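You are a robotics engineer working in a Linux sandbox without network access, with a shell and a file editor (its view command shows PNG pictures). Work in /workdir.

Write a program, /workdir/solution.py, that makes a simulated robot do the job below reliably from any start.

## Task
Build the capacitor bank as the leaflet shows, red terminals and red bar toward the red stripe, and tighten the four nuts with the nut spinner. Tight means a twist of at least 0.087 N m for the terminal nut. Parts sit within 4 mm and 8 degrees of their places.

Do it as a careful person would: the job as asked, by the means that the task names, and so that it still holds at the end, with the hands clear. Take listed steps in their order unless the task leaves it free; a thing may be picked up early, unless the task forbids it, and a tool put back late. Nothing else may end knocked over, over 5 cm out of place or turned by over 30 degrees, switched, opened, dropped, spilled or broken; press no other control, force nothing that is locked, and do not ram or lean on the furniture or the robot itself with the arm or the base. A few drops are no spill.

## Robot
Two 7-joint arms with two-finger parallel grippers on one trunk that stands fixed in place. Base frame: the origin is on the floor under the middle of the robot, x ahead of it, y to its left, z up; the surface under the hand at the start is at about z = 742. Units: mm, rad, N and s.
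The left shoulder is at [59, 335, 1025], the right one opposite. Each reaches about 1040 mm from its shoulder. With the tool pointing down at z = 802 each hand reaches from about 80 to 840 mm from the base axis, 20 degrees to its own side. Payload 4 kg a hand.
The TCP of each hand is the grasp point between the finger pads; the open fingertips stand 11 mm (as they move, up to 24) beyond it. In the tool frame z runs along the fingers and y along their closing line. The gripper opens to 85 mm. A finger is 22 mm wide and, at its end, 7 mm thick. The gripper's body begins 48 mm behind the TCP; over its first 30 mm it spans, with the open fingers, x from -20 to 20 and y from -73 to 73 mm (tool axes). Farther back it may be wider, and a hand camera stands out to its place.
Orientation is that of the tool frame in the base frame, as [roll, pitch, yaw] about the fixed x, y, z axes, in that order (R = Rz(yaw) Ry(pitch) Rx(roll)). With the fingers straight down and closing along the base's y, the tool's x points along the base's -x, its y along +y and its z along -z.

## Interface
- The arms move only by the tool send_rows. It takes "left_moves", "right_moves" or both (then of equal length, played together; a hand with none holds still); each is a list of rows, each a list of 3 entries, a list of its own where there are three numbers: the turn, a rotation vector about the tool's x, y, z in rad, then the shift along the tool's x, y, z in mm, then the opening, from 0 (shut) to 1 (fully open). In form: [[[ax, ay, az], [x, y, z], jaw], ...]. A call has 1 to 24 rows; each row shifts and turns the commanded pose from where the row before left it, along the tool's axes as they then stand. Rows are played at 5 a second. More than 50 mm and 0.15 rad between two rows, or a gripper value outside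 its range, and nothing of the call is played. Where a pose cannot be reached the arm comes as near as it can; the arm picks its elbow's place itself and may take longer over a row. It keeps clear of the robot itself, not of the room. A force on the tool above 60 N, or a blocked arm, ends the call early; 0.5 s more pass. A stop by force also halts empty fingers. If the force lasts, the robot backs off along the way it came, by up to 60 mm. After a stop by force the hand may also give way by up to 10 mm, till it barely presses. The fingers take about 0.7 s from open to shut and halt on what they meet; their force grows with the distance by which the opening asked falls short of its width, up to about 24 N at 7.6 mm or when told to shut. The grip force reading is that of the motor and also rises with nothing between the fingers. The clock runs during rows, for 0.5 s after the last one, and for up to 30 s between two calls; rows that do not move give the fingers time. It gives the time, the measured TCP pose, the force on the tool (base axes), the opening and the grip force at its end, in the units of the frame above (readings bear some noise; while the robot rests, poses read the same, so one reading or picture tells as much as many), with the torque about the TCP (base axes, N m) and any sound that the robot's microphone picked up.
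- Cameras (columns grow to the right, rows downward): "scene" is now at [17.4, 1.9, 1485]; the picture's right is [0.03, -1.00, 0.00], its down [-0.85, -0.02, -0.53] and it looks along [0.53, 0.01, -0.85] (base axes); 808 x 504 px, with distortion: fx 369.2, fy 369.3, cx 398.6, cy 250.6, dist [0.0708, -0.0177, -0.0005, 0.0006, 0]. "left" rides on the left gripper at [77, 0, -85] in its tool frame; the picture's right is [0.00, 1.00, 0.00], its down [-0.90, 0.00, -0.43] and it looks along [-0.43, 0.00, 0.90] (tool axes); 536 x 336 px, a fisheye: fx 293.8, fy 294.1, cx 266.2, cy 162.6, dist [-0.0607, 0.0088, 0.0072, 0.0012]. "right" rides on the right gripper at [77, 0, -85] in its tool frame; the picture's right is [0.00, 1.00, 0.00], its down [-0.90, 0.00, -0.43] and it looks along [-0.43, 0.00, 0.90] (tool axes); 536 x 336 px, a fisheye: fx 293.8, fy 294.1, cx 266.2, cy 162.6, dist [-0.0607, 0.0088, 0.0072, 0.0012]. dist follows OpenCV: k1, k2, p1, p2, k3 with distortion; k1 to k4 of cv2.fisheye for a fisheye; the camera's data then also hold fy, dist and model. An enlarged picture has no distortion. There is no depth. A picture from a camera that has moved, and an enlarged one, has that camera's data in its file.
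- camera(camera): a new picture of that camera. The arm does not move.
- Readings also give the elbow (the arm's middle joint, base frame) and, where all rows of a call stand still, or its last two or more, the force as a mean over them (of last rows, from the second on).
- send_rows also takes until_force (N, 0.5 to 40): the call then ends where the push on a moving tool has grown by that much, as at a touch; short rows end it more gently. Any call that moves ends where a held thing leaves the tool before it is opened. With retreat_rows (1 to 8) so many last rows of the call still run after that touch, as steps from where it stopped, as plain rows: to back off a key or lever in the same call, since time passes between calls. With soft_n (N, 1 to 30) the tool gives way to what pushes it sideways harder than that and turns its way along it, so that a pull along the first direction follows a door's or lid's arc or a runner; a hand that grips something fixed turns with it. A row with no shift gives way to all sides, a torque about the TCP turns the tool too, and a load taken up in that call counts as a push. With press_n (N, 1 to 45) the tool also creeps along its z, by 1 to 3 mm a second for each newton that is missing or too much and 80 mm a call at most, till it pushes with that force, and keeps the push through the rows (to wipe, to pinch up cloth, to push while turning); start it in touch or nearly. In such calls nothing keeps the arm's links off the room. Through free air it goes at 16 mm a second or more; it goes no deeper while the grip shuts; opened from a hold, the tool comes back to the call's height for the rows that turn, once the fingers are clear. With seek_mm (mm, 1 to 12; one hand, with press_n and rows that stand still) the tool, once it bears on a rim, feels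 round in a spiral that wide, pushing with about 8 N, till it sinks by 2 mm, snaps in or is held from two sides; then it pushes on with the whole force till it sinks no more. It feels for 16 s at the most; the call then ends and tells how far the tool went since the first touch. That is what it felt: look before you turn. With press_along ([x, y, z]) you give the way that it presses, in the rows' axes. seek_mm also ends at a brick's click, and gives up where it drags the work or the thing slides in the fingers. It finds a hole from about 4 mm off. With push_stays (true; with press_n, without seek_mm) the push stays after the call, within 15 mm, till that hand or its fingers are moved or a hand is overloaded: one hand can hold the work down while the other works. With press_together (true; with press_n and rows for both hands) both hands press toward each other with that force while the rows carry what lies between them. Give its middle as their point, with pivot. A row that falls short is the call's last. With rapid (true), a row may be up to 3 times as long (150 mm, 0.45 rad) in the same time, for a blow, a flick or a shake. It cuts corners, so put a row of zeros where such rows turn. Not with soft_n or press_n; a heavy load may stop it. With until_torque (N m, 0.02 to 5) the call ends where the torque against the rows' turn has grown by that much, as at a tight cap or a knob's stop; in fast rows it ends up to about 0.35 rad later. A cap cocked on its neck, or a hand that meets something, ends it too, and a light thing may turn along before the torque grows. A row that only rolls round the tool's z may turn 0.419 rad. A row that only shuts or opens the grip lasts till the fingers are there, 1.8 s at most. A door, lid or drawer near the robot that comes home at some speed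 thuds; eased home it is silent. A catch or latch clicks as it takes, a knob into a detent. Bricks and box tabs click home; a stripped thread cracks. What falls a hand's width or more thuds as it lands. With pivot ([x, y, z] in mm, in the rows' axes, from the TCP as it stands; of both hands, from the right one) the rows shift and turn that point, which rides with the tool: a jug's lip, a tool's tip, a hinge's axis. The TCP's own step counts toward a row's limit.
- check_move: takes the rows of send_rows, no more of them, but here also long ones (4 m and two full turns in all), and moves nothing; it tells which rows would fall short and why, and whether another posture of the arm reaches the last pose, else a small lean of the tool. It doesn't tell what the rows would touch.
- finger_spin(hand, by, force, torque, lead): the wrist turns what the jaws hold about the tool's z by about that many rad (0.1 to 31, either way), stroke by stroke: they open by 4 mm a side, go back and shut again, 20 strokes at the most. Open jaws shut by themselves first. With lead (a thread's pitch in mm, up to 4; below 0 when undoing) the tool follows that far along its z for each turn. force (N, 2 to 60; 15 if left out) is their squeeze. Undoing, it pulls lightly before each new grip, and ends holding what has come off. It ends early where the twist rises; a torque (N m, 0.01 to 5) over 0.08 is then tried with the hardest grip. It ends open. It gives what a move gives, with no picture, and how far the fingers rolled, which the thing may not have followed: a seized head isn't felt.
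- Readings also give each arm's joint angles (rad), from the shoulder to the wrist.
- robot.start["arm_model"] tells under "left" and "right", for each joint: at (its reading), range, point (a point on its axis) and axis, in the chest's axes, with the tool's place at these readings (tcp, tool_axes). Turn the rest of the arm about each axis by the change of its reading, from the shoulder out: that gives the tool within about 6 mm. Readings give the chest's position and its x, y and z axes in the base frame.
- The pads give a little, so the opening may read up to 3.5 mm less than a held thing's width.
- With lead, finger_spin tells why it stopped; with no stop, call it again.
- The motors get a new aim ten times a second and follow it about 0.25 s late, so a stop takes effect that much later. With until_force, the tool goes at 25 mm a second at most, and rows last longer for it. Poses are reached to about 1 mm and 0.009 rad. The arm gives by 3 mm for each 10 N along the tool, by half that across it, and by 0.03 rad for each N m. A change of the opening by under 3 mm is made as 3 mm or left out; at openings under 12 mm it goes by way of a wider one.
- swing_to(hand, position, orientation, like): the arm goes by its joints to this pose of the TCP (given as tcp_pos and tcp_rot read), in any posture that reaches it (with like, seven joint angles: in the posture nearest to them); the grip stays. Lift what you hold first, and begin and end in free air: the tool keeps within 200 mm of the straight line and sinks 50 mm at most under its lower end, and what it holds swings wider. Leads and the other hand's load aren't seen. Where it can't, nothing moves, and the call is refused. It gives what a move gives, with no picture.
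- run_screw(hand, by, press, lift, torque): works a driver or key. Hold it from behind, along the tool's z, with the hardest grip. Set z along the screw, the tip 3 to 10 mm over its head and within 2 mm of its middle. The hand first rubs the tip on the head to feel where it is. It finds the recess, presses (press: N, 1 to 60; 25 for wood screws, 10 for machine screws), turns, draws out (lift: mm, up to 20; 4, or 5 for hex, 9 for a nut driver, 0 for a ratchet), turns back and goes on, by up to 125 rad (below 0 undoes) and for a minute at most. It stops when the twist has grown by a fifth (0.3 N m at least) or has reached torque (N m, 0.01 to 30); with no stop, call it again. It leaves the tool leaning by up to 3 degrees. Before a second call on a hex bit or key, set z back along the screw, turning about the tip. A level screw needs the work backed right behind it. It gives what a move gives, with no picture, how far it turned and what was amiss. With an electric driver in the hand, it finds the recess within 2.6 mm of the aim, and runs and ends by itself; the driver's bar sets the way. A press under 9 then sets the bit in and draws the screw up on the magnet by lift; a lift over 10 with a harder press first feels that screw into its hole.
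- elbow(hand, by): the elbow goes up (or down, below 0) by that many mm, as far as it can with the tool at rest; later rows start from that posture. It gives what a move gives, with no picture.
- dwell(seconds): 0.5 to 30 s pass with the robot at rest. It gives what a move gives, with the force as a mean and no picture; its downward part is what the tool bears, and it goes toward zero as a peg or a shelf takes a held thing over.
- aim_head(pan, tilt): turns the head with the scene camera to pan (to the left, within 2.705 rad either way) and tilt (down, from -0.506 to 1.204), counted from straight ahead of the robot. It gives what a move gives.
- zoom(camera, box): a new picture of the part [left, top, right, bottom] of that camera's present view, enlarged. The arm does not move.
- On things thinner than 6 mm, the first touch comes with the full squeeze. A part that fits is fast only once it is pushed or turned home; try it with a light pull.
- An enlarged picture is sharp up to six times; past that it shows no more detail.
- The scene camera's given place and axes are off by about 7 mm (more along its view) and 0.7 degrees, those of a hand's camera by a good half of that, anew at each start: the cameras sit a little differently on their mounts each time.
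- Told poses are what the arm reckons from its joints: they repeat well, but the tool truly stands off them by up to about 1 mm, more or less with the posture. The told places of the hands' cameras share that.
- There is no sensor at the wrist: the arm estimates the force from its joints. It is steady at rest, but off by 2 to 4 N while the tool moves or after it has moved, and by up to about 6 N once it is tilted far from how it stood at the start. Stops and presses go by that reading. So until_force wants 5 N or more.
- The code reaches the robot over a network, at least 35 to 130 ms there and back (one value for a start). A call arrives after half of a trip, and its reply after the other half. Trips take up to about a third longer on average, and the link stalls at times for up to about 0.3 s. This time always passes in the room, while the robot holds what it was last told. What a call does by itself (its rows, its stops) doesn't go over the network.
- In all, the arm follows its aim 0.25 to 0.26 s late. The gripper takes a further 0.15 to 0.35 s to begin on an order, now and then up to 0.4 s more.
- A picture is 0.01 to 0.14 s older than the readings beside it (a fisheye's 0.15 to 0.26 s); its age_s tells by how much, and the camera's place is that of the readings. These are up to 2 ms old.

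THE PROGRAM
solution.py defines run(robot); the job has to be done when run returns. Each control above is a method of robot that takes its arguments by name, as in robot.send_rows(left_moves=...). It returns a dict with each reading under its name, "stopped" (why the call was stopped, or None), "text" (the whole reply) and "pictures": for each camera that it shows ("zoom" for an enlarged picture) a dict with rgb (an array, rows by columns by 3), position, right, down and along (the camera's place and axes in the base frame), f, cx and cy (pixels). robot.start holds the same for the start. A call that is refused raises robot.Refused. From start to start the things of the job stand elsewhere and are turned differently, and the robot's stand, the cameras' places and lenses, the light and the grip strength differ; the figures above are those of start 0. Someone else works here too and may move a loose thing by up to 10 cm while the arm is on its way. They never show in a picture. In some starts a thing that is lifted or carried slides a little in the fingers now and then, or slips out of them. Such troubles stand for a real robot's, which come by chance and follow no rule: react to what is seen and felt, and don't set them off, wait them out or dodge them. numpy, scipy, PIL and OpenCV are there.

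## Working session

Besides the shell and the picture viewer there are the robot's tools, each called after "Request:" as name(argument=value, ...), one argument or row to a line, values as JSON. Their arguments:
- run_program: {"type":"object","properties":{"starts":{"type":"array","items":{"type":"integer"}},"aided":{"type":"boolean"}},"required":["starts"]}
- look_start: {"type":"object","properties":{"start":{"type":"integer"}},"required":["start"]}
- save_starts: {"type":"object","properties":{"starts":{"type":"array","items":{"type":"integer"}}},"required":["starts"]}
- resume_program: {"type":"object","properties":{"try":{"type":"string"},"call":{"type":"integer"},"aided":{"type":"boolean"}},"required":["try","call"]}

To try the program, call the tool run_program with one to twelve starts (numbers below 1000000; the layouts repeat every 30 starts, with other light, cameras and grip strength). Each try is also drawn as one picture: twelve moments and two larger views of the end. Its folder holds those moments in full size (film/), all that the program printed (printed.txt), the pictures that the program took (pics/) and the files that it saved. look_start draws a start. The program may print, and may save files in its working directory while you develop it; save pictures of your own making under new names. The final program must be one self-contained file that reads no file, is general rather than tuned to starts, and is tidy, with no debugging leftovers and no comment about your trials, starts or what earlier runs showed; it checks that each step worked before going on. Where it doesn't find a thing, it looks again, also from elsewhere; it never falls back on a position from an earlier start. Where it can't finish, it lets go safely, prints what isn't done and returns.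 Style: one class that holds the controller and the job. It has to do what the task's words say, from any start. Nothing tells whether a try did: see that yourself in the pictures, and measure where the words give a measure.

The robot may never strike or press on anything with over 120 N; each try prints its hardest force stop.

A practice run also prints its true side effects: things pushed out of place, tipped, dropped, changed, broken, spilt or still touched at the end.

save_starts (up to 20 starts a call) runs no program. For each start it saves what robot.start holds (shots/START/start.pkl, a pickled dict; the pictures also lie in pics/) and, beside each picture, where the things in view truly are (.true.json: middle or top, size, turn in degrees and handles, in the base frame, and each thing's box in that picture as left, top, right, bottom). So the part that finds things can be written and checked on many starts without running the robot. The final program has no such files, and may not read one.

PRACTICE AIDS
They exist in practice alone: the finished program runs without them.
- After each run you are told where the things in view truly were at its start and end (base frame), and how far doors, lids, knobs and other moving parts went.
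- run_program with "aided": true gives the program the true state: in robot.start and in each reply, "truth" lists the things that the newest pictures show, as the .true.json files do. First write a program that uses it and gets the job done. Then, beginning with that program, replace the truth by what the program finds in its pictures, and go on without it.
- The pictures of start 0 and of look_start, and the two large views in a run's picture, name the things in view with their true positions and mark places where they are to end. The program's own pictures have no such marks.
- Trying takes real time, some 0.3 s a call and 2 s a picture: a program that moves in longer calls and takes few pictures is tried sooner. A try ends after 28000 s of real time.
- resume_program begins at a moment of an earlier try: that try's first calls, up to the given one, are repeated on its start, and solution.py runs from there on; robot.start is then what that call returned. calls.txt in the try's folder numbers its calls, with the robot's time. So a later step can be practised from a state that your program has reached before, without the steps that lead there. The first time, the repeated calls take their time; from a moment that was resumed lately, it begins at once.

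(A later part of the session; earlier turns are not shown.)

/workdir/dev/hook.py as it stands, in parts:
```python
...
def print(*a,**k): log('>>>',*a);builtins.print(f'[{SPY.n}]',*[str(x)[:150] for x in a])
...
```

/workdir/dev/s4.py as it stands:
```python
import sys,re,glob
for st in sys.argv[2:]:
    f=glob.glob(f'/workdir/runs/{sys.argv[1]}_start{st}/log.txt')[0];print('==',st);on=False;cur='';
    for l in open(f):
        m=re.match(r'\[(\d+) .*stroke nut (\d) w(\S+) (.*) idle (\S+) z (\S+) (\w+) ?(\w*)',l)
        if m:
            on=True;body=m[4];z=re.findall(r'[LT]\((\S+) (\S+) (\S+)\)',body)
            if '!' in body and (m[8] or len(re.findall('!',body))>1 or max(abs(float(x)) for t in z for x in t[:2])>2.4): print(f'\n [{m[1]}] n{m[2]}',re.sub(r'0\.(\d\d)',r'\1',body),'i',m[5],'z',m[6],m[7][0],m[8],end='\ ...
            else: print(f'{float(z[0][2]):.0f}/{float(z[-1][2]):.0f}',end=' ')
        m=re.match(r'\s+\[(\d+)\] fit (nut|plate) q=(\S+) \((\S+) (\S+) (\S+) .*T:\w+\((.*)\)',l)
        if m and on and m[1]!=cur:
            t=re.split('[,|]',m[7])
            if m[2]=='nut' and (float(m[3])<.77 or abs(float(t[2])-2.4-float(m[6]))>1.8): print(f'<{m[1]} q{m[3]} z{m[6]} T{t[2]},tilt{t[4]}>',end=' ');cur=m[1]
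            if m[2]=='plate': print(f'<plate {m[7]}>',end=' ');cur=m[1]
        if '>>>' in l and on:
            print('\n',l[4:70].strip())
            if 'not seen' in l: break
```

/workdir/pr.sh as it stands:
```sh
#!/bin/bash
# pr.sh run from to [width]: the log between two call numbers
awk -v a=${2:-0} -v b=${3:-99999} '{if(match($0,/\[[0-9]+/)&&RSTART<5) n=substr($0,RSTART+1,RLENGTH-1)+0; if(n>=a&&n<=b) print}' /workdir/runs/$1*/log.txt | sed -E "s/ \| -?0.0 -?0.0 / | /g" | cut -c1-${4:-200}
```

```bash
cd /workdir && python3 dev/s4.py 021 151 152 161 | cut -c1-220 | head -150
```

```text
== 151
2/-8 1/-8 <574 q1.00 z841.1 T841,tilt0> -0/-8 <595 q1.00 z841.0 T840,tilt0> -1/-2 <615 q1.00 z840.4 T840,tilt0> 
 [644] n1 L(-0.9 -0.0 -1.4) T(1.0 0.8 -8.4)@2.03! 11 06 05 15 11 13 13 05 04 06 07 04 00 T(-4.6 -0.2 -7.8) i -0.07 z 839.9 F 
   <648 q1.00 z839.9 T839,tilt0> -2/-3 <667 q1.00 z839.0 T838,tilt0> -3/-8 <687 q0.97 z838.4 T837,tilt0> 
 [709] n1 L(1.0 0.2 -3.6) T(2.5 -0.2 -5.7)@2.39! 21 16 17 20 22 18 22 22 i -0.08 z 837.7 F TIGHT
   1/-8 -8/-8 <749 q0.90 z834.1 T842,tilt0> 1/-2 <768 q0.97 z841.1 T841,tilt0> 
 [796] n2 L(-0.3 0.4 -8.1) T(0.0 0.1 -7.9)@1.08! 09 00 -03 -05 -13 T(0.1 0.1 -8.2)@1.96! 10 19 21 22 17 17 17 17 i -0.09 z 834.1 F TIGHT
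   
 [823] n3 L(-0.4 0.8 -7.7) T(-0.2 0.9 -7.7)@38! 20 19 20 20 24 21 22 21 i -0.08 z 834.1 F TIGHT
   2/-8 1/0 <860 q0.90 z841.1 T841,tilt0> 0/-8 <879 q0.93 z841.1 T840,tilt0> -0/-8 <899 q0.87 z840.9 T840,tilt0> -1/-8 <930 q0.90 z840.3 T840,tilt0> -1/-8 <951 q0.90 z840.4 T839,tilt0> -2/-8 <972 q0.93 z839.6 T838,tilt0>
 [1027] n4 L(0.3 0.4 -3.1) T(0.8 -1.4 -6.2)@3.01! 21 25 18 16 20 13 22 23 T(1.8 0.4 -7.2)@4.59! 42 50 49 47 53 49 51 54 T(-9.7 5.1 -7.4) i -0.06 z 838.2 F 
   
 Trouble: the nut 4 would not get tight
<plate 385,93,756|-131,0> <1105 q0.90 z838.2 T837,tilt0> 
 [1127] n4 L(-1.1 -0.0 -6.6) T(-2.0 -1.4 -6.8)@15! 12 24 37 38 35 26 29 40 i -0.05 z 834.6 F TIGHT
   <plate 383,95,756|-134,0> <1168 q0.90 z837.7 T837,tilt0> <plate 383,95,756|-134,0> <1187 q0.93 z837.7 T837,tilt0> <plate 383,95,756|-134,0> <1208 q0.93 z837.7 T837,tilt0> <plate 383,95,756|-134,0> <1217 q0.67 z834.1 T
 The bank is built and its four nuts are tight.
== 152
-2/-12 -3/-4 -3/-4 -4/-5 -5/-6 -5/-11 
 [603] n1 L(0.8 0.0 -10.5) T(-0.4 -1.4 -10.1)@2.30! 23 21 23 26 40 37 19 18 i 0.11 z 834.9 T TIGHT
   
 [638] n2 L(-0.1 0.3 -1.1) T(0.3 0.4 -6.2)@28! 12 32 11 09 07 -06 32 07 03 -05 12 11 02 T(-2.5 2.7 -11.0) i 0.12 z 839.6 T 
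   -2/-3 -3/-4 -4/-5 -4/-11 -10/-11 
 [701] n2 L(0.4 -0.3 -10.5) T(1.6 -0.3 -10.7)@2.66! -03 11 46 30 38 35 41 35 i 0.11 z 835.4 T TIGHT
   -1/-2 -10/-11 -2/-10 -11/-11 -11/-11 -6/-11 
 [788] n3 L(0.3 -0.3 -11.3) T(1.8 -0.5 -11.3)@1.02! -13 -04 18 14 29 37 25 27 34 i 0.12 z 834.8 T TIGHT
   -2/-2 -2/-3 -3/-4 -3/-4 -4/-10 -5/-6 
 [897] n4 L(-0.9 0.8 -5.4) T(-2.0 0.1 -10.2)@4.21! 20 42 36 34 38 44 36 31 i 0.13 z 835.5 T TIGHT
   <plate 396,158,756|97,0> <940 q0.44 z834.9 T861,tilt0> <942 q0.26 z835.5 T861,tilt0> <946 q0.36 z834.9 T861,tilt0> <948 q0.54 z835.5 T861,tilt0> <952 q0.62 z834.9 T861,tilt0> <954 q0.40 z835.5 T861,tilt0> <958 q0.36 z
 Trouble: the plate or the nut 1 or the nut 4 is not seen in its pl
== 161
1/-9 -0/-1 -1/-1 <591 q1.00 z841.1 T840,tilt0> -1/-8 <610 q1.00 z840.8 T839,tilt0> -2/-8 <630 q1.00 z839.9 T839,tilt0> -3/-8 <650 q1.00 z838.6 T838,tilt0> 
 [672] n1 L(-1.0 0.5 -3.4) T(2.1 -0.0 -8.1)@3.50! 40 29 15 14 23 12 35 36 i 0.07 z 838.5 F TIGHT
   -9/-9 0/-9 
 [717] n2 L(-1.1 0.6 -0.0) T(1.8 -0.3 -0.3)@1.69! 01 11 -02 -03 03 T(-3.5 2.3 -0.7)@5.41! -02 05 -00 05 -05 i 0.00 z 841.7 F 
   <721 q1.00 z841.7 T842,tilt0> 1/-8 <742 q0.97 z841.7 T841,tilt0> 
 [781] n2 L(0.5 -0.2 -1.0) T(1.7 -0.2 -8.9)@1.73! 14 10 01 05 18 02 16 19 -11 00 -05 T(1.1 0.7 -8.8)@2.88! -02 02 00 14 00 T(-1.6 -0.3 -8.9)@5.41! 06 03 -05 -07 -03 i 0.01 z 840.0 T 
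   -9/-9 -2/-3 
 [812] n2 L(-1.1 1.4 -2.3) T(1.1 -0.7 -9.0)@3.65! 03 09 10 10 16 12 11 10 06 01 -04 01 T(-2.2 2.6 -8.5) i 0.00 z 839.6 F 
   <816 q1.00 z839.6 T838,tilt0> -5/-5 
 [860] n2 L(-0.1 0.3 -9.9) T(0.1 -1.0 -9.5)@3.25! 41 33 38 28 32 36 22 25 i 0.01 z 836.5 T TIGHT
   -10/-10 -1/-2 -3/-10 -3/-4 -4/-10 -4/-10 -5/-10 
 [959] n3 L(-0.6 0.2 -5.5) T(0.5 0.1 -10.2)@2.76! 28 29 26 20 11 14 26 21 i 0.03 z 836.0 T TIGHT
   <964 q0.93 z841.7 T842,tilt0> -1/-10 -1/-10 -2/-2 -2/-10 -2/-9 -9/-9 -4/-5 
 [1059] n4 L(-0.0 -0.4 -4.8) T(0.9 -1.2 -8.8)@3.55! 26 10 06 09 26 10 22 20 20 24 i 0.02 z 836.5 T TIGHT
   <plate 475,-16,756|-94,0> <1100 q1.00 z838.5 T837,tilt0> <1102 q1.00 z836.5 T837,tilt0> <plate 475,-16,756|-93,0> <1120 q1.00 z838.5 T837,tilt0> <1122 q1.00 z836.5 T837,tilt0> <plate 476,-16,756|-92,0> <1143 q1.00 z83
 The bank is built and its four nuts are tight.
```

```bash
cd /workdir && cat dev/x3.py | cut -c1-400; cat runs/012_start43/printed.txt | cut -c1-420 | head -40; cat dev/x8.py dev/x9.py | cut -c1-250
```

```text
def run(robot):
    b=begin(robot,('009',250));R=lambda *a:Rotation.from_euler('xyz',a,degrees=True).as_rotvec()
    b.correction={'left':frame((-1.55,3.73,4.49),R(.22,.23,.23)),'right':frame((-1,2.85,5.3),R(-.05,-.26,.07))};b.level={'left':741.9,'right':740.9}
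    try:
        print({k:P6(v) for k,v in b.things.items()},b.mounted)
        for n in '12': b.start_nut(n)
        mark(b,'nuts')
        h='left';b.take_spinner(h);mark(b,'spinner')
        for n in '12':
            goal=b.tighten(h,n);st(b,h,'over',goal);snap(b,h,'over',b.things['nut '+n][:3,3],30)
            for i in range(3):
                r=b.call('run_screw',hand=h,by=70,press=10,lift=9,torque=.15 if n=='1' else .12);st(b,h,'screwed',goal);print(r['text'] if i==0 and n=='1' else '',[k for k in r]);snap(b,h,'screwed',b.things['nut '+n][:3,3],30)
                if r['stopped']: break
            b.move(h,lifted(b.tool(h),25),8);snap(b,h,'out',b.things['nut '+n][:3,3],30)
    except Exception: traceback.print_exc(file=sys.stdout)
{'leaflet': '(658.0 62.0 742.0 | 0.0 0.0 -94.0)', 'plate': '(434.3 51.6 741.1 | 0.0 0.0 -92.9)', 'holder': '(546.0 102.0 742.0 | 0.0 0.0 -80.0)', 'spinner': '(484.0 -270.0 756.5 | 0.0 0.0 12.0)', 'barrier': '(435.3 50.5 828.6 | 0.0 0.0 87.0)', 'red bar': '(424.1 50.9 833.3 | 0.0 0.0 -93.1)', 'blue bar': '(445.9 50.5 833.3 | 0.0 0.0 86.5)', 'capacitor 1': '(435.9 81.7 747.5 | 0.0 0.0 -94.2)', 'capacitor 2': '(433.1 18
   [256] fit holder q=0.97 (550.8 106.5 741.7 | 0.0 0.0 -79.3) d=(0.4 -0.3 -0.2 | 0.0 0.0 0.7)
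[256 t441] sight left holder [546. 102. 742.] -> True
   [258] fit nut q=1.00 (539.3 168.4 757.8 | 0.0 0.0 -79.0) d=(0.1 0.3 0.2 | 0.0 0.0 0.3)
   [258] fit nut q=1.00 (539.3 168.4 757.8 | 0.0 0.0 -74.7) d=(0.1 0.2 0.1 | 0.0 0.0 -15.5)
   [258] fit nut q=1.00 (539.3 168.3 757.8 | 0.0 0.0 -85.0) d=(0.0 0.3 0.1 | 0.0 0.0 14.4)
[258 t442] plan nut -> [0.13, left, (0.0 0.0 24.3 | 180.0 0.0 150.0), 0]
   [263] fit nut q=1.00 (539.3 167.9 758.1 | 0.0 0.0 -79.1) d=(0.4 -0.1 0.2 | 0.0 0.0 -0.2)
   [263] fit nut q=1.00 (539.3 167.9 758.1 | 0.0 0.0 -78.5) d=(0.4 -0.2 0.3 | 0.0 0.0 -19.6)
   [263] fit nut q=1.00 (539.3 167.9 758.1 | 0.0 0.0 -79.5) d=(0.4 0.0 0.3 | 0.0 0.0 19.5)
[265 t449] lower left (539.3 167.9 782.3 | 180.0 0.0 70.9) -> 0.56 F [0.0, -0.3, 1.6] w 20.3
[267 t452] grip left 0 -> 10.10 F [-0.9, -0.1, 1.9] w 10.1
   [270] fit nut q=1.00 (540.0 168.1 781.2 | 0.0 -0.2 -79.6) d=(-0.7 0.2 -0.1 | 0.0 -0.1 -0.1)
[270 t454] check_hold left -> True
[270 t454] pick left nut (0.0 0.0 24.3 | 180.0 0.0 150.0) -> True
   [274] fit stud q=0.90 (426.0 82.7 842.1 | 0.0 0.0 -92.9) d=(-0.7 0.1 -0.0 | 0.0 0.0 0.0)
   [279] fit nut q=1.00 (425.6 82.5 867.1 | -0.0 0.1 -35.8) d=(0.5 -0.4 0.1 | 0.1 0.1 -0.1)
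[279 t466] check_hold left -> True
   [281] send_rows {'until_force': 5} => ["left joints allow a turn about the tool's z of: [6.283, -1.396]", "stopped in row 2 (left hand): the force on the tool changed by as much as was asked; the commanded pose now lies on the row's line, as far along as the tool got"]
[281 t468] lower left (426.2 82.8 862.4 | 180.0 0.0 114.4) 5 -> 3.94 F [-0.9, 0.6, 0.6] w 10.1
   [282] send_rows {'press_n': 5} => ["left joints allow a turn about the tool's z of: [6.283, -1.396]"]
   [283] send_rows {'press_n': 5} => ["left joints allow a turn about the tool's z of: [1.396, -6.283]"]
   sank 0.6999999999999318 nut z -0.7585731865289063 [381.9, 369.9, 1293.0] [-0.096, 0.894, -1.211, 1.765, 0.915, 1.169, 1.803]
[284 t479] grip left 15 -> 15.20 F [-2.4, -0.5, 1.0] w 15.2
[285 t480] let_go left 15 30 -> None
   [287] fit nut q=0.97 (426.1 82.9 841.2 | 0.0 0.0 26.3) d=(0.2 0.1 0.2 | 0.0 0.0 0.2)
   [287] fit nut q=0.97 (426.1 82.9 841.3 | 0.0 0.0 30.5) d=(0.2 0.0 0.2 | 0.0 0.0 -15.5)
   [287] fit nut q=0.97 (426.1 82.9 841.3 | 0.0 0.0 22.5) d=(0.1 0.1 0.2 | 0.0 0.0 16.6)
[287 t481] start_nut 1 -> None
   [291] fit holder q=1.00 (551.1 106.2 741.6 | 0.0 0.0 -79.2) d=(-0.4 1.4 -0.3 | 0.0 0.0 0.8)
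[291 t488] sight left holder [550.79 106.54 741.66] -> True
   [293] fit nut q=0.30 (539.0 167.6 757.5 | 0.0 0.0 -80.0) d=(0.4 -0.4 -0.0 | 0.0 0.0 -0.8)
   [293] fit nut q=0.27 (538.8 167.9 757.5 | 0.0 0.0 -60.3) d=(-0.1 -0.5 -0.0 | 0.0 0.0 -1.1)
   [293] fit nut q=0.30 (538.9 167.4 757.5 | 0.0 0.0 -96.6) d=(0.7 -0.3 -0.0 | 0.0 0.0 2.7)
   [295] fit nut q=1.00 (547.1 127.0 757.7 | 0.0 0.0 -79.3) d=(-0.2 0.0 0.2 | 0.0 0.0 -0.1)
   [295] fit nut q=1.00 (547.1 127.0 757.7 | 0.0 0.0 -74.1) d=(-0.2 0.1 0.1 | 0.0 0.0 -15.0)
   [295] fit nut q=1.00 (547.1 127.1 757.6 | 0.0 0.0 -86.2) d=(-0.3 -0.1 0.1 | 0.0 0.0 13.1)
[295 t490] plan nut -> [0.13, left, (0.0 0.0 24.3 | 180.0 0.0 150.0), 0]
   [300] fit nut q=1.00 (547.2 126.6 758.0 | 0.0 0.0 -79.0) d=(0.5 -0.0 0.2 | 0.0 0.0 0.3)
   [300] fit nut q=1.00 (547.2 126.6 758.0 | 0.0 0.0 -78.4) d=(0.4 -0.2 0.3 | 0.0 0.0 -19.1)
def run(robot):
    b=begin(robot);rng=np.random.default_rng(int(abs(robot.start['left_tcp_pos'][0])*10))
    def truthlist():
        t=b.robot.last.get('truth') or [];return t.get('things',t) if isinstance(t,dict) else t
    def record(h,name,P,tag):
        out=[]
        for k,(shift,z,roll,rad) in enumerate((((0,0,0),CRUISE,rng.uniform(-2,2),200),((rng.uniform(-30,30),rng.uniform(-30,30),0),880,rng.uniform(-2.5,2.5),130))):
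            b.opening[h]=85;b.travel(h,b.above(h,P+shift,z,roll));b.move(h,b.above(h,P+shift,z,roll));v=b.look(h,np.r_[P[:2],TABLE],rad);T=truthlist();out.append((slim(v),T))
            cv2.imwrite(f'd{b.robot.n:04d}_{tag}.jpg',np.clip(v['rgb'][...,::-1]*100,0,255).astype(np.uint8))
        word={'barrier':'barrier','red bar':'red bus','blue bar':'blue bus','nut':'terminal nut','spinner':'spinner'}.get(name,'stud capacitor')
        c=[t for t in T if word in t['name']]
        if c:
            t=min(c,key=lambda t:norm(np.array(t['centre'][:2])-P[:2])+(1000 if name=='nut' and t['centre'][2]>757 else 0));print('LANDED',tag,name,P[:2].round(),{k:x for k,x in t.items() if k in('centre','yaw','foot_top_z','size')})
        else: t=None;print('LANDED',tag,name,'not in view')
        pickle.dump((name,P,out,b.level[h],dict(b.things)),open(f'd{b.robot.n:04d}_{tag}.pkl','wb'))
        return t
    try:
        b.survey();b.find('plate','left')
        for name in('nut','nut','nut','barrier','red bar','blue bar','capacitor 1','capacitor 2'):
            for mode in('natural','tilted'):
                if name=='nut' and mode=='tilted': break
                try:
                    h=b.find(name);ease,h2,grasp,_=b.plan(name,[b.things[name]],['left'])
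                    if ease<=0: print('skip',name);break
                    if h!='left': b.find(name,'left')
                    h='left'
                    if not b.pick(h,name,grasp): break
                    T=b.tool(h);P=T[:3,3].copy()
                    if mode=='natural':
                        z=rng.uniform(870,950);b.move(h,b.above(h,P,z,b.roll(h,T)))
                    else:
                        P=b.free_places(name)[rng.integers(4)][:3,3];b.travel(h,b.above(h,P,900,rng.uniform(-1.5,1.5)));s=rng.choice([-1,1])
                        b.move(h,b.above(h,P,880,b.roll(h,b.tool(h)))@frame(turn=(s*1.25,0,0) if 'cap' not in name else (0,1.0,0)))
                    n,hold=b.held.pop(h);P=(b.tool(h)@hold)[:3,3];b.grip(h,min(85,GRIPS[kind_of(name)][1]+(4 if mode=='natural' else 40)));b.call('dwell',seconds=1.5);b.things.pop(name,None)
                    b.move(h,b.above(h,b.tool(h)[:3,3],CRUISE,b.roll(h,downward(*b.tool(h)[:3,3],np.arctan2(b.tool(h)[1,1],b.tool(h)[0,1])+np.pi/2))))
                    t=record(h,name,P,mode+'_'+name.replace(' ',''))
                    if name!='nut':
                        if t is None or abs(t['foot_top_z'][1]-t['foot_top_z'][0]-top_of(kind_of(name)))>3: break
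                        b.things[name]=flat(*t['centre'][:2],TABLE)
                except (RuntimeError,robot.Refused) as e:
                    print('Trouble',e);b.held.clear();b.things.pop(name,None);b.grip('left',85);break
            if name!='nut': b.things.pop(name,None)
        b.survey();pickle.dump((slim(b.overview),truthlist()),open('overview.pkl','wb'))
    except Exception: traceback.print_exc(file=sys.stdout)
QUIET=True
def run(robot):
    b=begin(robot);h='left';out=open('log.txt','w');f=lambda L:' '.join('%.2f'%x for x in L)
    try:
        b.park('right');S=b.wound(h,np.array([430,60,1040.]),np.zeros(3));b.travel(h,S);b.move(h,S)
        at=lambda a:S@flat(0,0,0,a)
        def seq(tag,angles,n=2,**o):
            L=[]
            for a in angles: b.play(h,b.line(h,at(a))+[at(a)]*(n-1),**o);L.append(b.twist(h))
            print(tag,'sd %.3f mean %.3f |'%(np.std(L),np.mean(L)),f(L),file=out)
        seq('still',[0]*8)
        L=[]
        for k in range(5): b.call('dwell',seconds=1+k);L.append(b.twist(h))
        print('dwell',f(L),file=out)
        seq('fine',np.arange(1,17)*.01)
        seq('0.04',.2+np.arange(1,17)*.04)
        seq('0.04 again',.2+np.arange(1,17)*.04)
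        seq('to and fro',[1,1.04]*8)
        L=[]
        for k in range(12): b.play(h,[lifted(at(1.04),k%2)]*2);L.append(b.twist(h))
        print('jiggle sd %.3f'%np.std(L),f(L),file=out)
        seq('range',np.arange(0,5.3,.4),1);seq('range again',np.arange(0,5.3,.4),1);seq('back',np.arange(0,5.3,.4)[::-1],1)
        for tq in(.1,.15,.22):
          L=[]
          for k in range(3):
            s=b.play(h,[at(a) for a in np.arange(1,40)*.13],until_torque=tq);a=(yaw_of(S)-yaw_of(b.tool(h))+.3)%(2*np.pi)-.3
            L.append('%.2f%s(%.2f)'%(a,'!' if s else '',b.twist(h)));b.play(h,[at(x) for x in np.linspace(a,0,16)[1:]])
          print('until',tq,*L,file=out)
        print('closed',b.grip(h,0),b.grip(h,0),file=out)
        b.travel(h,b.above(h,np.array([300,335,0]),960,0.))
        for z in(960,900):
          for r in(250,235,220,205,190,175,160):
            G=downward(59+r,335,z,0.);b.play(h,b.line(h,G));print('near',z,r,P6(inv(G)@b.tool(h)),b.readings[h+'_joint angles'],file=out)
    except Exception: traceback.print_exc(file=sys.stdout)
```

```bash
cd /workdir && grep -n -A6 "run_screw" runs/012_start43/printed.txt | cut -c1-600 | head -70; grep -n run_screw runs/012_start43/calls.txt | cut -c1-200
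```

```text
122:   [384] run_screw {'hand': 'left', 'by': 70, 'press': 10, 'lift': 9, 'torque': 0.15} => ['turned: 0.524', 'stopped: the twist has grown']
123-[384 t729] screwed (-3.9 -6.8 8.7 | -2.7 2.6 -121.9) F [0.6, -0.6, 0.7] T [-0.28, 0.03, 0.0] w 29.3 q [1.48, 0.686, 1.55, 1.564, -0.648, 1.511, -1.456]
124-t: 729.0
125-left_tcp_pos: [425.5, 90.6, 1031.3]
126-left_tcp_rot: [3.095, -0.045, 1.525]
127-left_force: [0.6, -0.6, 0.7]
128-left_wrist_torque: [-0.28, 0.03, 0.0]
--
177:   [402] run_screw {'hand': 'left', 'by': 70, 'press': 10, 'lift': 9, 'torque': 0.12} => ['turned: 2.251', 'stopped: the bit has left its recess']
178-[402 t810] screwed (-3.5 -8.5 0.5 | 0.9 3.5 92.2) F [-0.5, 0.8, 2.3] T [-0.12, -0.13, -0.04] w 29.3 q [0.494, 0.445, -0.204, 1.318, 0.026, 1.374, 1.611]
179- ['stopped', 'text', 't', 'left_tcp_pos', 'left_tcp_rot', 'left_force', 'left_wrist_torque', 'left_width', 'left_grasp_force', 'left_joint angles', 'left_elbow', 'right_tcp_pos', 'right_tcp_rot', 'right_force', 'right_wrist_torque', 'right_width', 'right_grasp_force', 'right_joint angles', 'right_elbow', 'chest position', 'chest axes', 'head pan, tilt', 'turned', 'truth', 'pictures']
384:384 729.0 s run_screw
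402:402 809.8 s run_screw
```

```bash
cd /workdir && for d in runs/020_*; do echo == $d; head -16 $d/log.txt | cut -c1-170; done | head -75
```

```text
== runs/020_start123
still sd 0.025 mean -0.068 | -0.05 -0.06 -0.07 -0.07 -0.05 -0.05 -0.13 -0.06
dwell -0.05 -0.05 -0.06 -0.06 -0.07
fine sd 0.069 mean 0.013 | -0.05 0.04 -0.04 0.00 0.04 -0.14 -0.05 -0.02 0.07 0.02 -0.05 0.03 0.03 0.06 0.13 0.14
0.04 sd 0.084 mean -0.006 | -0.06 0.02 0.07 -0.02 -0.01 -0.07 -0.03 0.09 -0.03 0.11 0.11 0.02 -0.10 0.00 0.04 -0.23
0.04 again sd 0.076 mean -0.027 | -0.05 -0.17 0.10 -0.05 0.05 -0.02 0.00 0.01 -0.03 0.06 0.06 -0.12 -0.18 -0.04 -0.03 -0.03
to and fro sd 0.112 mean -0.039 | -0.08 0.16 -0.12 0.00 -0.09 0.02 -0.19 -0.03 -0.14 -0.13 -0.20 -0.15 0.02 0.06 0.09 0.15
jiggle sd 0.101 0.04 -0.26 -0.08 -0.12 -0.09 -0.25 0.03 -0.03 -0.07 -0.07 -0.25 -0.01
range sd 0.108 mean -0.073 | -0.03 -0.09 0.08 -0.04 0.00 -0.28 -0.05 -0.05 -0.13 -0.22 0.04 -0.19 0.10 -0.16
range again sd 0.052 mean -0.011 | -0.03 0.04 -0.02 -0.13 -0.01 0.07 0.00 -0.01 0.05 -0.07 0.03 -0.05 -0.06 0.03
back sd 0.067 mean -0.047 | -0.12 0.02 -0.07 -0.03 -0.07 -0.08 -0.06 -0.01 0.00 -0.08 -0.05 -0.21 0.04 0.06
until 0.1 3.17!(0.00) 0.05!(0.05) 0.51!(-0.09)
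until 0.15 0.43!(-0.05) 0.74!(-0.08) 0.04!(-0.15)
until 0.22 5.07(0.09) 5.07(-0.17) 5.07(-0.09)
closed 0.0 0.0
near 960 250 (-0.2 0.6 -0.2 | 0.0 0.0 0.0) [0.204, -0.035, 0.222, 2.199, 0.009, 0.977, 0.012]
near 960 235 (0.2 -0.5 -0.2 | 0.0 0.1 0.0) [0.202, -0.073, 0.218, 2.232, 0.017, 0.979, 0.005]
== runs/020_start35
still sd 0.099 mean -0.004 | -0.08 -0.08 -0.08 -0.08 -0.08 0.11 0.13 0.13
dwell 0.12 0.12 0.13 0.13 0.14
fine sd 0.053 mean 0.113 | 0.15 0.21 0.21 0.16 0.07 0.03 0.11 0.04 0.11 0.08 0.12 0.12 0.10 0.16 0.10 0.04
0.04 sd 0.067 mean 0.112 | 0.12 0.18 0.00 0.15 0.06 0.11 0.14 0.24 0.09 0.11 0.06 0.23 0.11 0.14 0.00 0.06
0.04 again sd 0.090 mean 0.131 | 0.12 0.10 0.01 0.19 0.06 0.23 0.05 0.08 0.25 0.23 0.15 0.12 0.03 0.13 0.33 0.02
to and fro sd 0.067 mean 0.129 | 0.20 -0.02 0.13 0.18 0.15 0.09 0.21 0.05 0.07 0.20 0.19 0.07 0.21 0.15 0.06 0.12
jiggle sd 0.047 0.06 0.06 0.21 0.21 0.11 0.15 0.17 0.17 0.14 0.12 0.12 0.15
range sd 0.062 mean 0.080 | 0.14 0.14 0.07 0.19 0.06 0.01 0.03 0.11 -0.02 0.03 0.11 0.10 0.15 0.00
range again sd 0.090 mean 0.072 | 0.15 0.02 -0.11 0.05 0.19 -0.04 0.03 0.13 0.11 0.08 0.15 0.02 0.00 0.23
back sd 0.086 mean 0.102 | 0.18 0.04 0.22 0.14 0.12 0.05 0.14 -0.01 0.26 0.06 -0.06 0.02 0.12 0.15
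until 0.1 5.07(0.12) 5.07(0.14) 5.07(0.13)
until 0.15 5.08(0.09) 5.08(0.09) 0.14!(0.07)
until 0.22 5.07(0.11) 5.07(0.21) 5.08(0.15)
closed 0.0 0.0
near 960 250 (0.1 -0.6 -0.8 | 0.1 -0.3 -0.0) [0.007, -0.026, 0.031, 2.189, 0.003, 0.984, 0.023]
near 960 235 (-0.2 0.5 -0.2 | -0.0 0.3 0.0) [0.005, -0.07, 0.03, 2.231, 0.002, 0.976, 0.023]
== runs/020_start43
still sd 0.056 mean -0.056 | -0.10 -0.07 -0.01 -0.01 -0.01 -0.18 -0.03 -0.04
dwell -0.03 -0.04 -0.05 -0.06 -0.04
fine sd 0.070 mean -0.057 | -0.01 0.05 -0.11 -0.06 0.02 0.02 -0.16 -0.16 -0.18 -0.08 -0.07 -0.11 0.03 -0.04 -0.04 -0.02
0.04 sd 0.049 mean -0.129 | -0.17 -0.06 -0.18 -0.13 -0.15 -0.10 -0.12 -0.16 -0.24 -0.13 -0.14 -0.11 -0.05 -0.06 -0.17 -0.10
0.04 again sd 0.039 mean -0.113 | -0.14 -0.16 -0.15 -0.12 -0.11 -0.09 -0.12 -0.04 -0.07 -0.15 -0.11 -0.16 -0.13 -0.08 -0.14 -0.03
to and fro sd 0.058 mean -0.099 | -0.17 -0.05 -0.18 -0.12 -0.01 -0.17 -0.12 -0.13 -0.10 -0.04 -0.11 -0.18 -0.11 -0.02 -0.02 -0.05
jiggle sd 0.056 -0.03 -0.03 -0.12 -0.09 -0.15 -0.15 -0.09 -0.17 -0.19 -0.08 -0.04 -0.03
range sd 0.061 mean -0.086 | -0.20 -0.01 -0.06 -0.12 -0.09 -0.15 -0.10 -0.17 -0.08 -0.09 0.04 -0.08 -0.02 -0.08
range again sd 0.061 mean -0.100 | -0.08 -0.09 -0.09 -0.06 -0.03 -0.05 -0.19 -0.18 -0.12 -0.14 -0.03 -0.04 -0.23 -0.07
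back sd 0.067 mean -0.091 | -0.14 -0.01 -0.18 -0.08 -0.03 -0.19 -0.11 -0.10 -0.18 0.02 -0.10 -0.11 0.01 -0.07
until 0.1 5.08(-0.14) 5.08(-0.15) 4.05!(-0.07)
until 0.15 4.58!(-0.02) 2.10!(-0.05) 5.07(-0.07)
until 0.22 5.07(-0.06) 5.07(0.02) 5.07(-0.07)
closed 0.0 0.0
near 960 250 (-0.5 0.0 0.7 | -0.1 -0.4 0.3) [0.23, -0.03, 0.251, 2.197, 0.007, 0.981, 0.023]
near 960 235 (0.8 0.0 0.3 | -0.1 0.3 -0.2) [0.23, -0.073, 0.243, 2.236, 0.019, 0.974, -0.002]
== runs/020_start61
still sd 0.032 mean -0.038 | -0.06 -0.02 -0.02 0.00 -0.07 -0.07 0.01 -0.07
dwell -0.07 -0.07 -0.05 -0.07 -0.05
fine sd 0.050 mean -0.017 | -0.06 -0.08 -0.01 -0.05 -0.08 0.03 0.07 -0.09 -0.01 0.06 -0.02 -0.06 0.03 -0.02 -0.03 0.05
0.04 sd 0.058 mean -0.012 | 0.06 -0.05 -0.10 -0.12 -0.13 0.07 0.04 0.03 -0.03 0.01 0.00 -0.01 0.01 0.00 0.02 0.01
0.04 again sd 0.058 mean -0.001 | -0.05 0.11 -0.01 0.00 0.06 -0.04 -0.05 0.11 0.01 0.07 -0.03 -0.06 -0.05 -0.06 0.02 -0.05
to and fro sd 0.070 mean 0.011 | -0.01 0.04 -0.06 0.06 0.08 -0.02 0.14 0.10 0.00 0.01 0.13 -0.04 -0.06 -0.06 -0.06 -0.08
jiggle sd 0.065 -0.08 -0.09 -0.01 0.00 -0.02 0.00 0.04 0.09 0.10 -0.13 -0.01 0.02
range sd 0.042 mean 0.001 | 0.02 0.01 -0.05 0.04 0.02 0.00 -0.08 0.02 0.09 -0.03 -0.02 -0.01 0.04 -0.04
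range again sd 0.058 mean 0.018 | 0.02 -0.02 -0.02 -0.04 0.08 -0.03 0.09 0.11 0.12 -0.06 -0.03 -0.02 0.01 0.04
back sd 0.089 mean -0.011 | -0.04 -0.02 0.15 -0.07 0.20 -0.02 -0.02 0.03 -0.11 0.05 -0.05 -0.13 -0.04 -0.08
until 0.1 0.75!(-0.11) 3.58!(0.06) 3.28!(0.04)
until 0.15 5.08(-0.04) 2.99!(-0.10) 5.08(-0.01)
until 0.22 5.08(0.01) 5.08(-0.03) 5.07(0.01)
closed 0.0 0.0
near 960 250 (-0.3 -0.1 -0.2 | -0.0 -0.2 -0.1) [0.213, -0.033, 0.232, 2.197, 0.009, 0.979, 0.012]
near 960 235 (1.1 -0.2 0.0 | -0.1 0.6 -0.1) [0.213, -0.079, 0.225, 2.238, 0.019, 0.969, -0.002]
== runs/020_start92
still sd 0.037 mean -0.031 | -0.02 -0.05 -0.11 -0.04 -0.03 -0.02 -0.01 0.03
dwell 0.03 0.02 0.04 0.04 0.04
fine sd 0.044 mean -0.034 | -0.03 -0.10 0.06 -0.06 -0.02 -0.04 -0.05 -0.06 0.00 -0.03 -0.14 -0.03 0.00 -0.04 -0.03 0.02
0.04 sd 0.067 mean 0.006 | 0.01 0.07 0.08 0.07 -0.04 0.05 0.08 0.03 0.01 -0.11 -0.09 0.07 0.06 -0.11 -0.02 -0.06
0.04 again sd 0.034 mean 0.006 | 0.05 0.04 0.00 0.02 -0.02 -0.08 0.00 -0.01 -0.02 0.05 0.02 -0.04 0.02 0.04 -0.01 0.03
to and fro sd 0.055 mean -0.014 | -0.09 -0.07 0.05 -0.12 0.00 0.04 0.08 -0.07 0.01 0.04 -0.01 -0.06 0.01 0.03 -0.03 -0.03
```

```bash
cd /workdir && nproc; for s in 151 152 153 154 155 156 157 158 159 160 161; do echo "== $s $(grep -h 'calibrate left' runs/021_start$s/log.txt | tail -1 | awk '{print $NF}')"; awk '/take_spinner/{on=1} on&&/check_hold left/{match($0,/\[ *[-0-9. ]+\]$/);printf "%s ", substr($0,RSTART,RLENGTH)} on&&/stroke/{n=split($0,a,"T\\(");split(a[n],b,"[ )]");printf "%s ",b[3]; if(++k>11) exit}' runs/021_start$s/log.txt | tr -s ' '; echo; done; python3 - <<'E'
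import json,glob
print(open(glob.glob('/workdir/shots/0/pics/*left*.true.json')[0]).read()[:900])
E
```

```text
2
== 151 741.0829593772452
[ -3.01 -3.71 192.85] -8.1 -8.1 [ -2.59 -2.4 193.08] -8.4 [ -2.48 -1.87 193.04] -2.0 [ -2.29 -1.14 193.12] -7.8 [ -1.8 -1.26 193.09] -3.0 [ -1.69 -0.78 193.18] -7.9 [ -1.54 -0.6 193.12] -5.7 [ 1.59 -1.01 193.24] -8.5 -8.4 [ 2.31 -0.68 192.86] -2.1 [ 2.28 -0.61 192.74] -8.2 
== 152 741.3674962773281
[ 0.68 -1.47 194.73] -11.7 -3.6 -4.3 [ 0.98 -0.23 194.48] -4.9 [ 1.1 0.17 194.61] -6.0 [ 1.12 -0.01 194.07] -10.9 -10.1 [ 1.86 1.92 194.06] -11.0 -2.7 -3.7 [ 0.87 0.03 194.15] -4.9 [ 0.84 0.33 193.84] -11.0 
== 153 741.052997193474
[ 0.21 -3.66 192.91] -2.9 -8.5 [ 0.82 -2.02 193.28] -8.6 [ 1.87 -1.32 193.24] -9.0 -9.0 -8.8 -8.8 [ 2.17 -0.68 193.05] -8.5 [ 3.71 -0.15 192.98] -8.6 -8.2 [ 4.58 0.17 192.83] -8.2 [ 4.8 0.01 192.54] -8.1 
== 154 741.5580411205472
[ 0.69 -0.46 193.66] -4.1 -5.1 [ 0.66 -0.26 193.48] -12.5 -12.5 -12.5 -12.3 [ 19.3 -0.41 191.43] -7.4 [ 22.06 1.06 190.8 ] -10.5 -10.7 -4.3 -10.7 [ 23.18 -0.17 190.35] -5.9 
== 155 740.9284032192986
[ 0.11 -4.93 197.63] -2.5 -3.4 [ 0.27 -2.69 197.18] -11.0 -4.2 -10.6 -5.4 [ 0.52 -1.61 197.27] -10.9 -6.5 [ 3.67 -1.54 196.99] -10.6 -2.0 -9.9 -3.6 
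== 156 741.2486628915665
[ -0.56 -4.55 192.78] -9.1 -9.6 -1.5 -2.1 [ 1.47 -1.68 191.2 ] -8.6 [ 1.79 -1.06 190.91] -7.8 [ 3.48 -0.51 191.26] -8.3 [ 4.85 -0.33 190.83] -7.8 [ 6.23 -0.13 190.71] -2.8 [ 4.77 -0.56 190.77] -3.4 [ 3.19 -0.93 190.3 ] -7.5 [ 8.89 -0.1 187.97] [ -1.94 -4.25 194.58] -8.6 
== 157 741.4909007343226
[ 0.81 -5.79 191.77] -9.4 -1.5 -1.9 [ 1.23 -0.92 190.73] -8.9 -2.8 -3.8 [-16.92 0.26 188.65] -2.1 [-16.11 -0.13 188.68] -7.4 [ -8.96 -0.16 188.25] -6.3 [ 4.02 0.4 188.7 ] 0.6 [ 5.63 0.11 188.03] -8.0 [ 6.26 0.23 187.77] -8.3 
== 158 741.3179316155499
[ -3.38 -4.09 191.83] 1.7 -7.1 [ -2.65 -2.26 191.41] 0.7 [ -2.52 -1.8 191.35] -0.2 [ -2.44 -1.63 191.43] -6.7 [ -2.2 -1.11 191.47] -1.5 [ -2.02 -1.13 191.35] -5.4 [ -1.43 -0.89 191.44] -6.5 [ -0.81 -0.59 191.58] -4.7 [ 2.34 0.54 191.26] [ -2.87 -4.32 193.31] -7.4 [ -2.33 -2.98 192.98] -8.0 0.1 
== 159 741.6305792114156
[ 1.49 -2.76 192.25] -0.8 -1.4 [ 1.09 -1.17 192.59] -9.4 -3.9 -9.8 -9.7 [ 1.55 -0.54 192.49] -9.5 [ 2.96 -0.43 192.25] -9.6 -1.5 -2.3 [ 3.16 0.14 192.15] -3.1 [ 3.36 0.28 191.73] -8.8 
== 160 741.5008874830905
[ -0.04 -3.63 193.93] -0.6 -8.8 -8.9 -9.1 [ -0.32 -1.16 193.45] -8.4 -8.2 [ 0.18 -0.82 193.07] -7.8 [ 4. -1.27 192.74] -7.7 [ 4.48 -1.09 193.06] -8.4 -8.4 [ 4.73 -0.19 192.9 ] -3.1 [ 4.84 -0.45 192.65] -7.8 
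== 161 741.7086570329187
[ 0.54 -3.87 193.04] -9.1 -1.0 -1.4 [ 1.22 -1.84 192.46] -8.3 [ 1.59 -1.32 192.67] -8.4 [ 1.93 -1.14 192.57] -8.3 [ 2.5 -0.94 192.83] -8.1 [ 3.01 -2.25 192.94] -9.0 -8.6 -0.7 [ 7.1 0.71 191.85] -7.9 [ 5.99 0.05 189.9 ] -8.9 
{"time_s": 0.0, "things": [{"name": "capacitor clamp plate", "centre": [458.0, 44.0, 756.0], "size": [150.0, 84.0, 29.0], "yaw": -27.0, "tilt": 0, "foot_top_z": [742.0, 771.0], "box": [96, 17, 172, 129]}, {"name": "brown stud capacitor", "centre": [624.0, 276.0, 790.0], "size": [50.0, 50.0, 96.0], "yaw": 128.0, "tilt": 0, "foot_top_z": [742.0, 838.0], "box": [261, 156, 296, 210]}, {"name": "brown stud capacitor", "centre": [430.0, -85.0, 790.0], "size": [50.0, 50.0, 96.0], "yaw": 20.0, "tilt": 0, "foot_top_z": [742.0, 838.0], "box": [28, 52, 82, 97]}, {"name": "cream insulating barrier", "centre": [557.0, -91.0, 753.0], "size": [92.0, 46.0, 22.0], "yaw": -140.0, "tilt": 0, "foot_top_z": [742.0, 764.0], "box": [57, 109, 100, 160]}, {"name": "red bus bar", "centre": [663.0, 118.0, 755.0], "size": [82.0, 14.0, 27.0], "yaw": 105.0, "tilt": 0, "foot_top_z": [742.0, 769.0], "box": [164, 181, 2
```

```bash
cd /workdir && ./pr.sh 021_start161 465 560 190
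```

```text
   [469] candidates spinner at [ 536. -200.]: 1.01(535,-203,755|15) 0.61(449,-221,755|-168) spinner(555,-195,757|17,0)
   [469] fit spinner q=0.98 (535.4 -201.6 755.3 | 0.0 2.2 16.3) d=(-1.0 -1.4 -0.0 | 0.3) T:spinner(555,-195,757|17,0)
[469 t736 r1465] sight left spinner [ 536.  -200.   755.3] -> True
[469 t736 r1465] plan spinner -> [0.36, <right (0.0 0.0 13.5 | 180.0 0.0 0.0) -> (366.6 -326.2 1030.0 | -180.0 0.0 -100.0)>]
   [476] fit spinner q=0.83 (536.1 -201.2 755.3 | -0.0 2.2 16.4) d=(0.7 0.2 0.0 | 0.2) T:spinner(555,-195,757|17,0)
[478 t764 r1506] approach right (536.6 -201.1 768.8 | 180.0 2.2 16.4) -> 0.78 F [-0.1, 1.6, 1.1] w 50.4
[483 t769 r1514] grip right 0 -> 27.10 F [1.3, 0.6, 0.4] w 27.1
   [486] fit spinner q=0.92 (535.9 -200.1 799.0 | 0.0 13.4 16.8) d=(-0.3 0.1 0.2 | 0.0 11.2 0.0) T:spinner(555,-194,800|16,1)
[486 t772 r1520] check_hold right -> (-0.3 -0.1 13.4 | -180.0 -11.2 -0.0) [131.45  -0.12  39.43]
[486 t772 r1520] pick spinner <right (0.0 0.0 13.5 | 180.0 0.0 0.0) -> (366.6 -326.2 1030.0 | -180.0 0.0 -100.0)> -> None
   [491] fit spinner q=0.83 (413.1 -65.3 1030.3 | 177.4 74.8 77.5) d=(0.0 0.5 -1.4 | -0.1 4.2 0.5) T:spinner(412,-68,1010|-102,88)
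[491 t786 r1547] check_hold right -> (-0.5 -0.5 14.7 | -180.0 -15.4 -0.6) [128.96  -1.8   50.36]
>>> Trouble: the left hand did not arrive (out of reach)
[502 t810 r1593] survey spinner holder -> None plate(475,-17|-94) holder(576,-50|-90) leaflet(726,-118|-88) 
        truth plate(476,-17,756|-94,0) capacitor(478,14,795|-91,0) capacitor(474,-49,795|-93,0) barrier(476,-18,838|87,0) red bar(465,-17,846|-94,0) blue bar(488,-18,846|86,0) nut(467,14,842
   [507] fit spinner q=0.91 (330.5 0.9 787.4 | 0.1 -3.8 90.0) d=(-0.2 -0.6 1.9 | 0.0 -5.7 -0.2) T:spinner(331,20,792|89,16)
[507 t827 r1623] check_hold right -> (-0.2 0.1 12.8 | 180.0 -9.7 -0.3) [132.21  -0.61  35.41]
[509 t831 r1630] approach right (329.9 -1.5 762.0 | -179.9 -7.5 89.7) 6 2 -> 6.85 F [-1.2, 1.3, 2.3] w 26.4
[510 t833 r1632] grip right 41.10 -> 41.30 F [0.1, 1.1, 1.1] w 41.3
[511 t834 r1633] put_down right (330.0 0.0 755.3 | 0.0 2.2 90.0) -> None
[511 t834 r1633] clear_hands -> None
   [517] candidates plate at [475. -17.]: 0.81(478,-18,741|-92) 0.65(468,-70,741|-104) plate(476,-17,756|-94,0)
   [517] fit plate q=0.92 (475.7 -17.3 741.7 | -94.3) d=(-0.2 0.3 0.0 | -0.2) T:plate(476,-17,756|-94,0)
[517 t852 r1657] sight left plate [475.48 -17.44 741.71] -> True
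   [521] candidates spinner at [329.   0.]: 0.91(326,0,755|92) 0.64(316,-90,755|-108) spinner(327,21,757|91,0)
   [521] fit spinner q=0.93 (326.9 0.8 755.1 | 0.0 2.2 90.9) d=(0.3 2.5 0.0 | 1.1) T:spinner(327,21,757|91,0)
[521 t857 r1664] sight left spinner [329.46   0.48 755.1 ] -> True
[521 t857 r1664] plan spinner -> [0.35, <right (0.0 0.0 13.5 | 180.0 0.0 0.0) -> (366.6 -326.2 1030.0 | -180.0 0.0 -100.0)>]
   [528] fit spinner q=0.80 (327.1 0.5 755.1 | -0.0 2.2 91.2) d=(-0.3 -0.2 -0.0 | 0.4) T:spinner(327,21,757|91,0)
[530 t882 r1695] approach right (327.1 1.0 768.6 | 180.0 2.2 91.2) -> -0.21 F [-0.1, 0.8, 0.7] w 50.4
[532 t885 r1700] grip right 0 -> 27.10 F [-0.3, 1.4, 1.7] w 27.1
   [535] fit spinner q=0.83 (326.9 -0.1 798.4 | 0.1 2.5 91.1) d=(0.0 0.1 0.9 | 0.0 0.1 -0.6) T:spinner(326,20,800|91,0)
[535 t887 r1705] check_hold right -> (0.0 -0.1 12.6 | -180.0 -0.1 0.6) [134.3    1.19  12.77]
[535 t887 r1705] pick spinner <right (0.0 0.0 13.5 | 180.0 0.0 0.0) -> (366.6 -326.2 1030.0 | -180.0 0.0 -100.0)> -> None
   [540] fit spinner q=0.95 (412.1 -68.5 1030.2 | -6.3 86.5 -106.3) d=(-0.0 -0.6 0.9 | 0.0 -3.5 0.1) T:spinner(412,-69,1010|-109,88)
[540 t904 r1735] check_hold right -> (-0.0 0.5 11.7 | -180.0 3.4 0.5) [134.04   1.55   3.66]
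[544 t918 r1758] approach left (413.1 -64.9 1090.1 | 176.5 0.4 -10.0) -> -0.39 F [-1.7, 1.6, 0.4] w 55.9
[549 t923 r1767] grip left 0 -> 30.70 F [-0.9, 1.8, 0.5] w 30.7
[550 t924 r1770] grip right 56 -> 55.90 F [-1.3, 0.3, -1.2] w 55.9
[551 t926 r1773] hand_over left grasp (413.1 -64.9 1090.1 | 176.5 0.4 -10.0) -> None
[554 t933 r1787] take_spinner -> left
   [558] fit nut q=1.00 (466.9 14.0 841.7 | -63.0) d=(-0.3 -0.4 0.0 | 0.1) T:nut(467,14,842|-3,0)
[558 t942 r1806] sees left (467.4 14.0 1036.0 | 180.0 0.0 116.5) [nut 1] -> True
```

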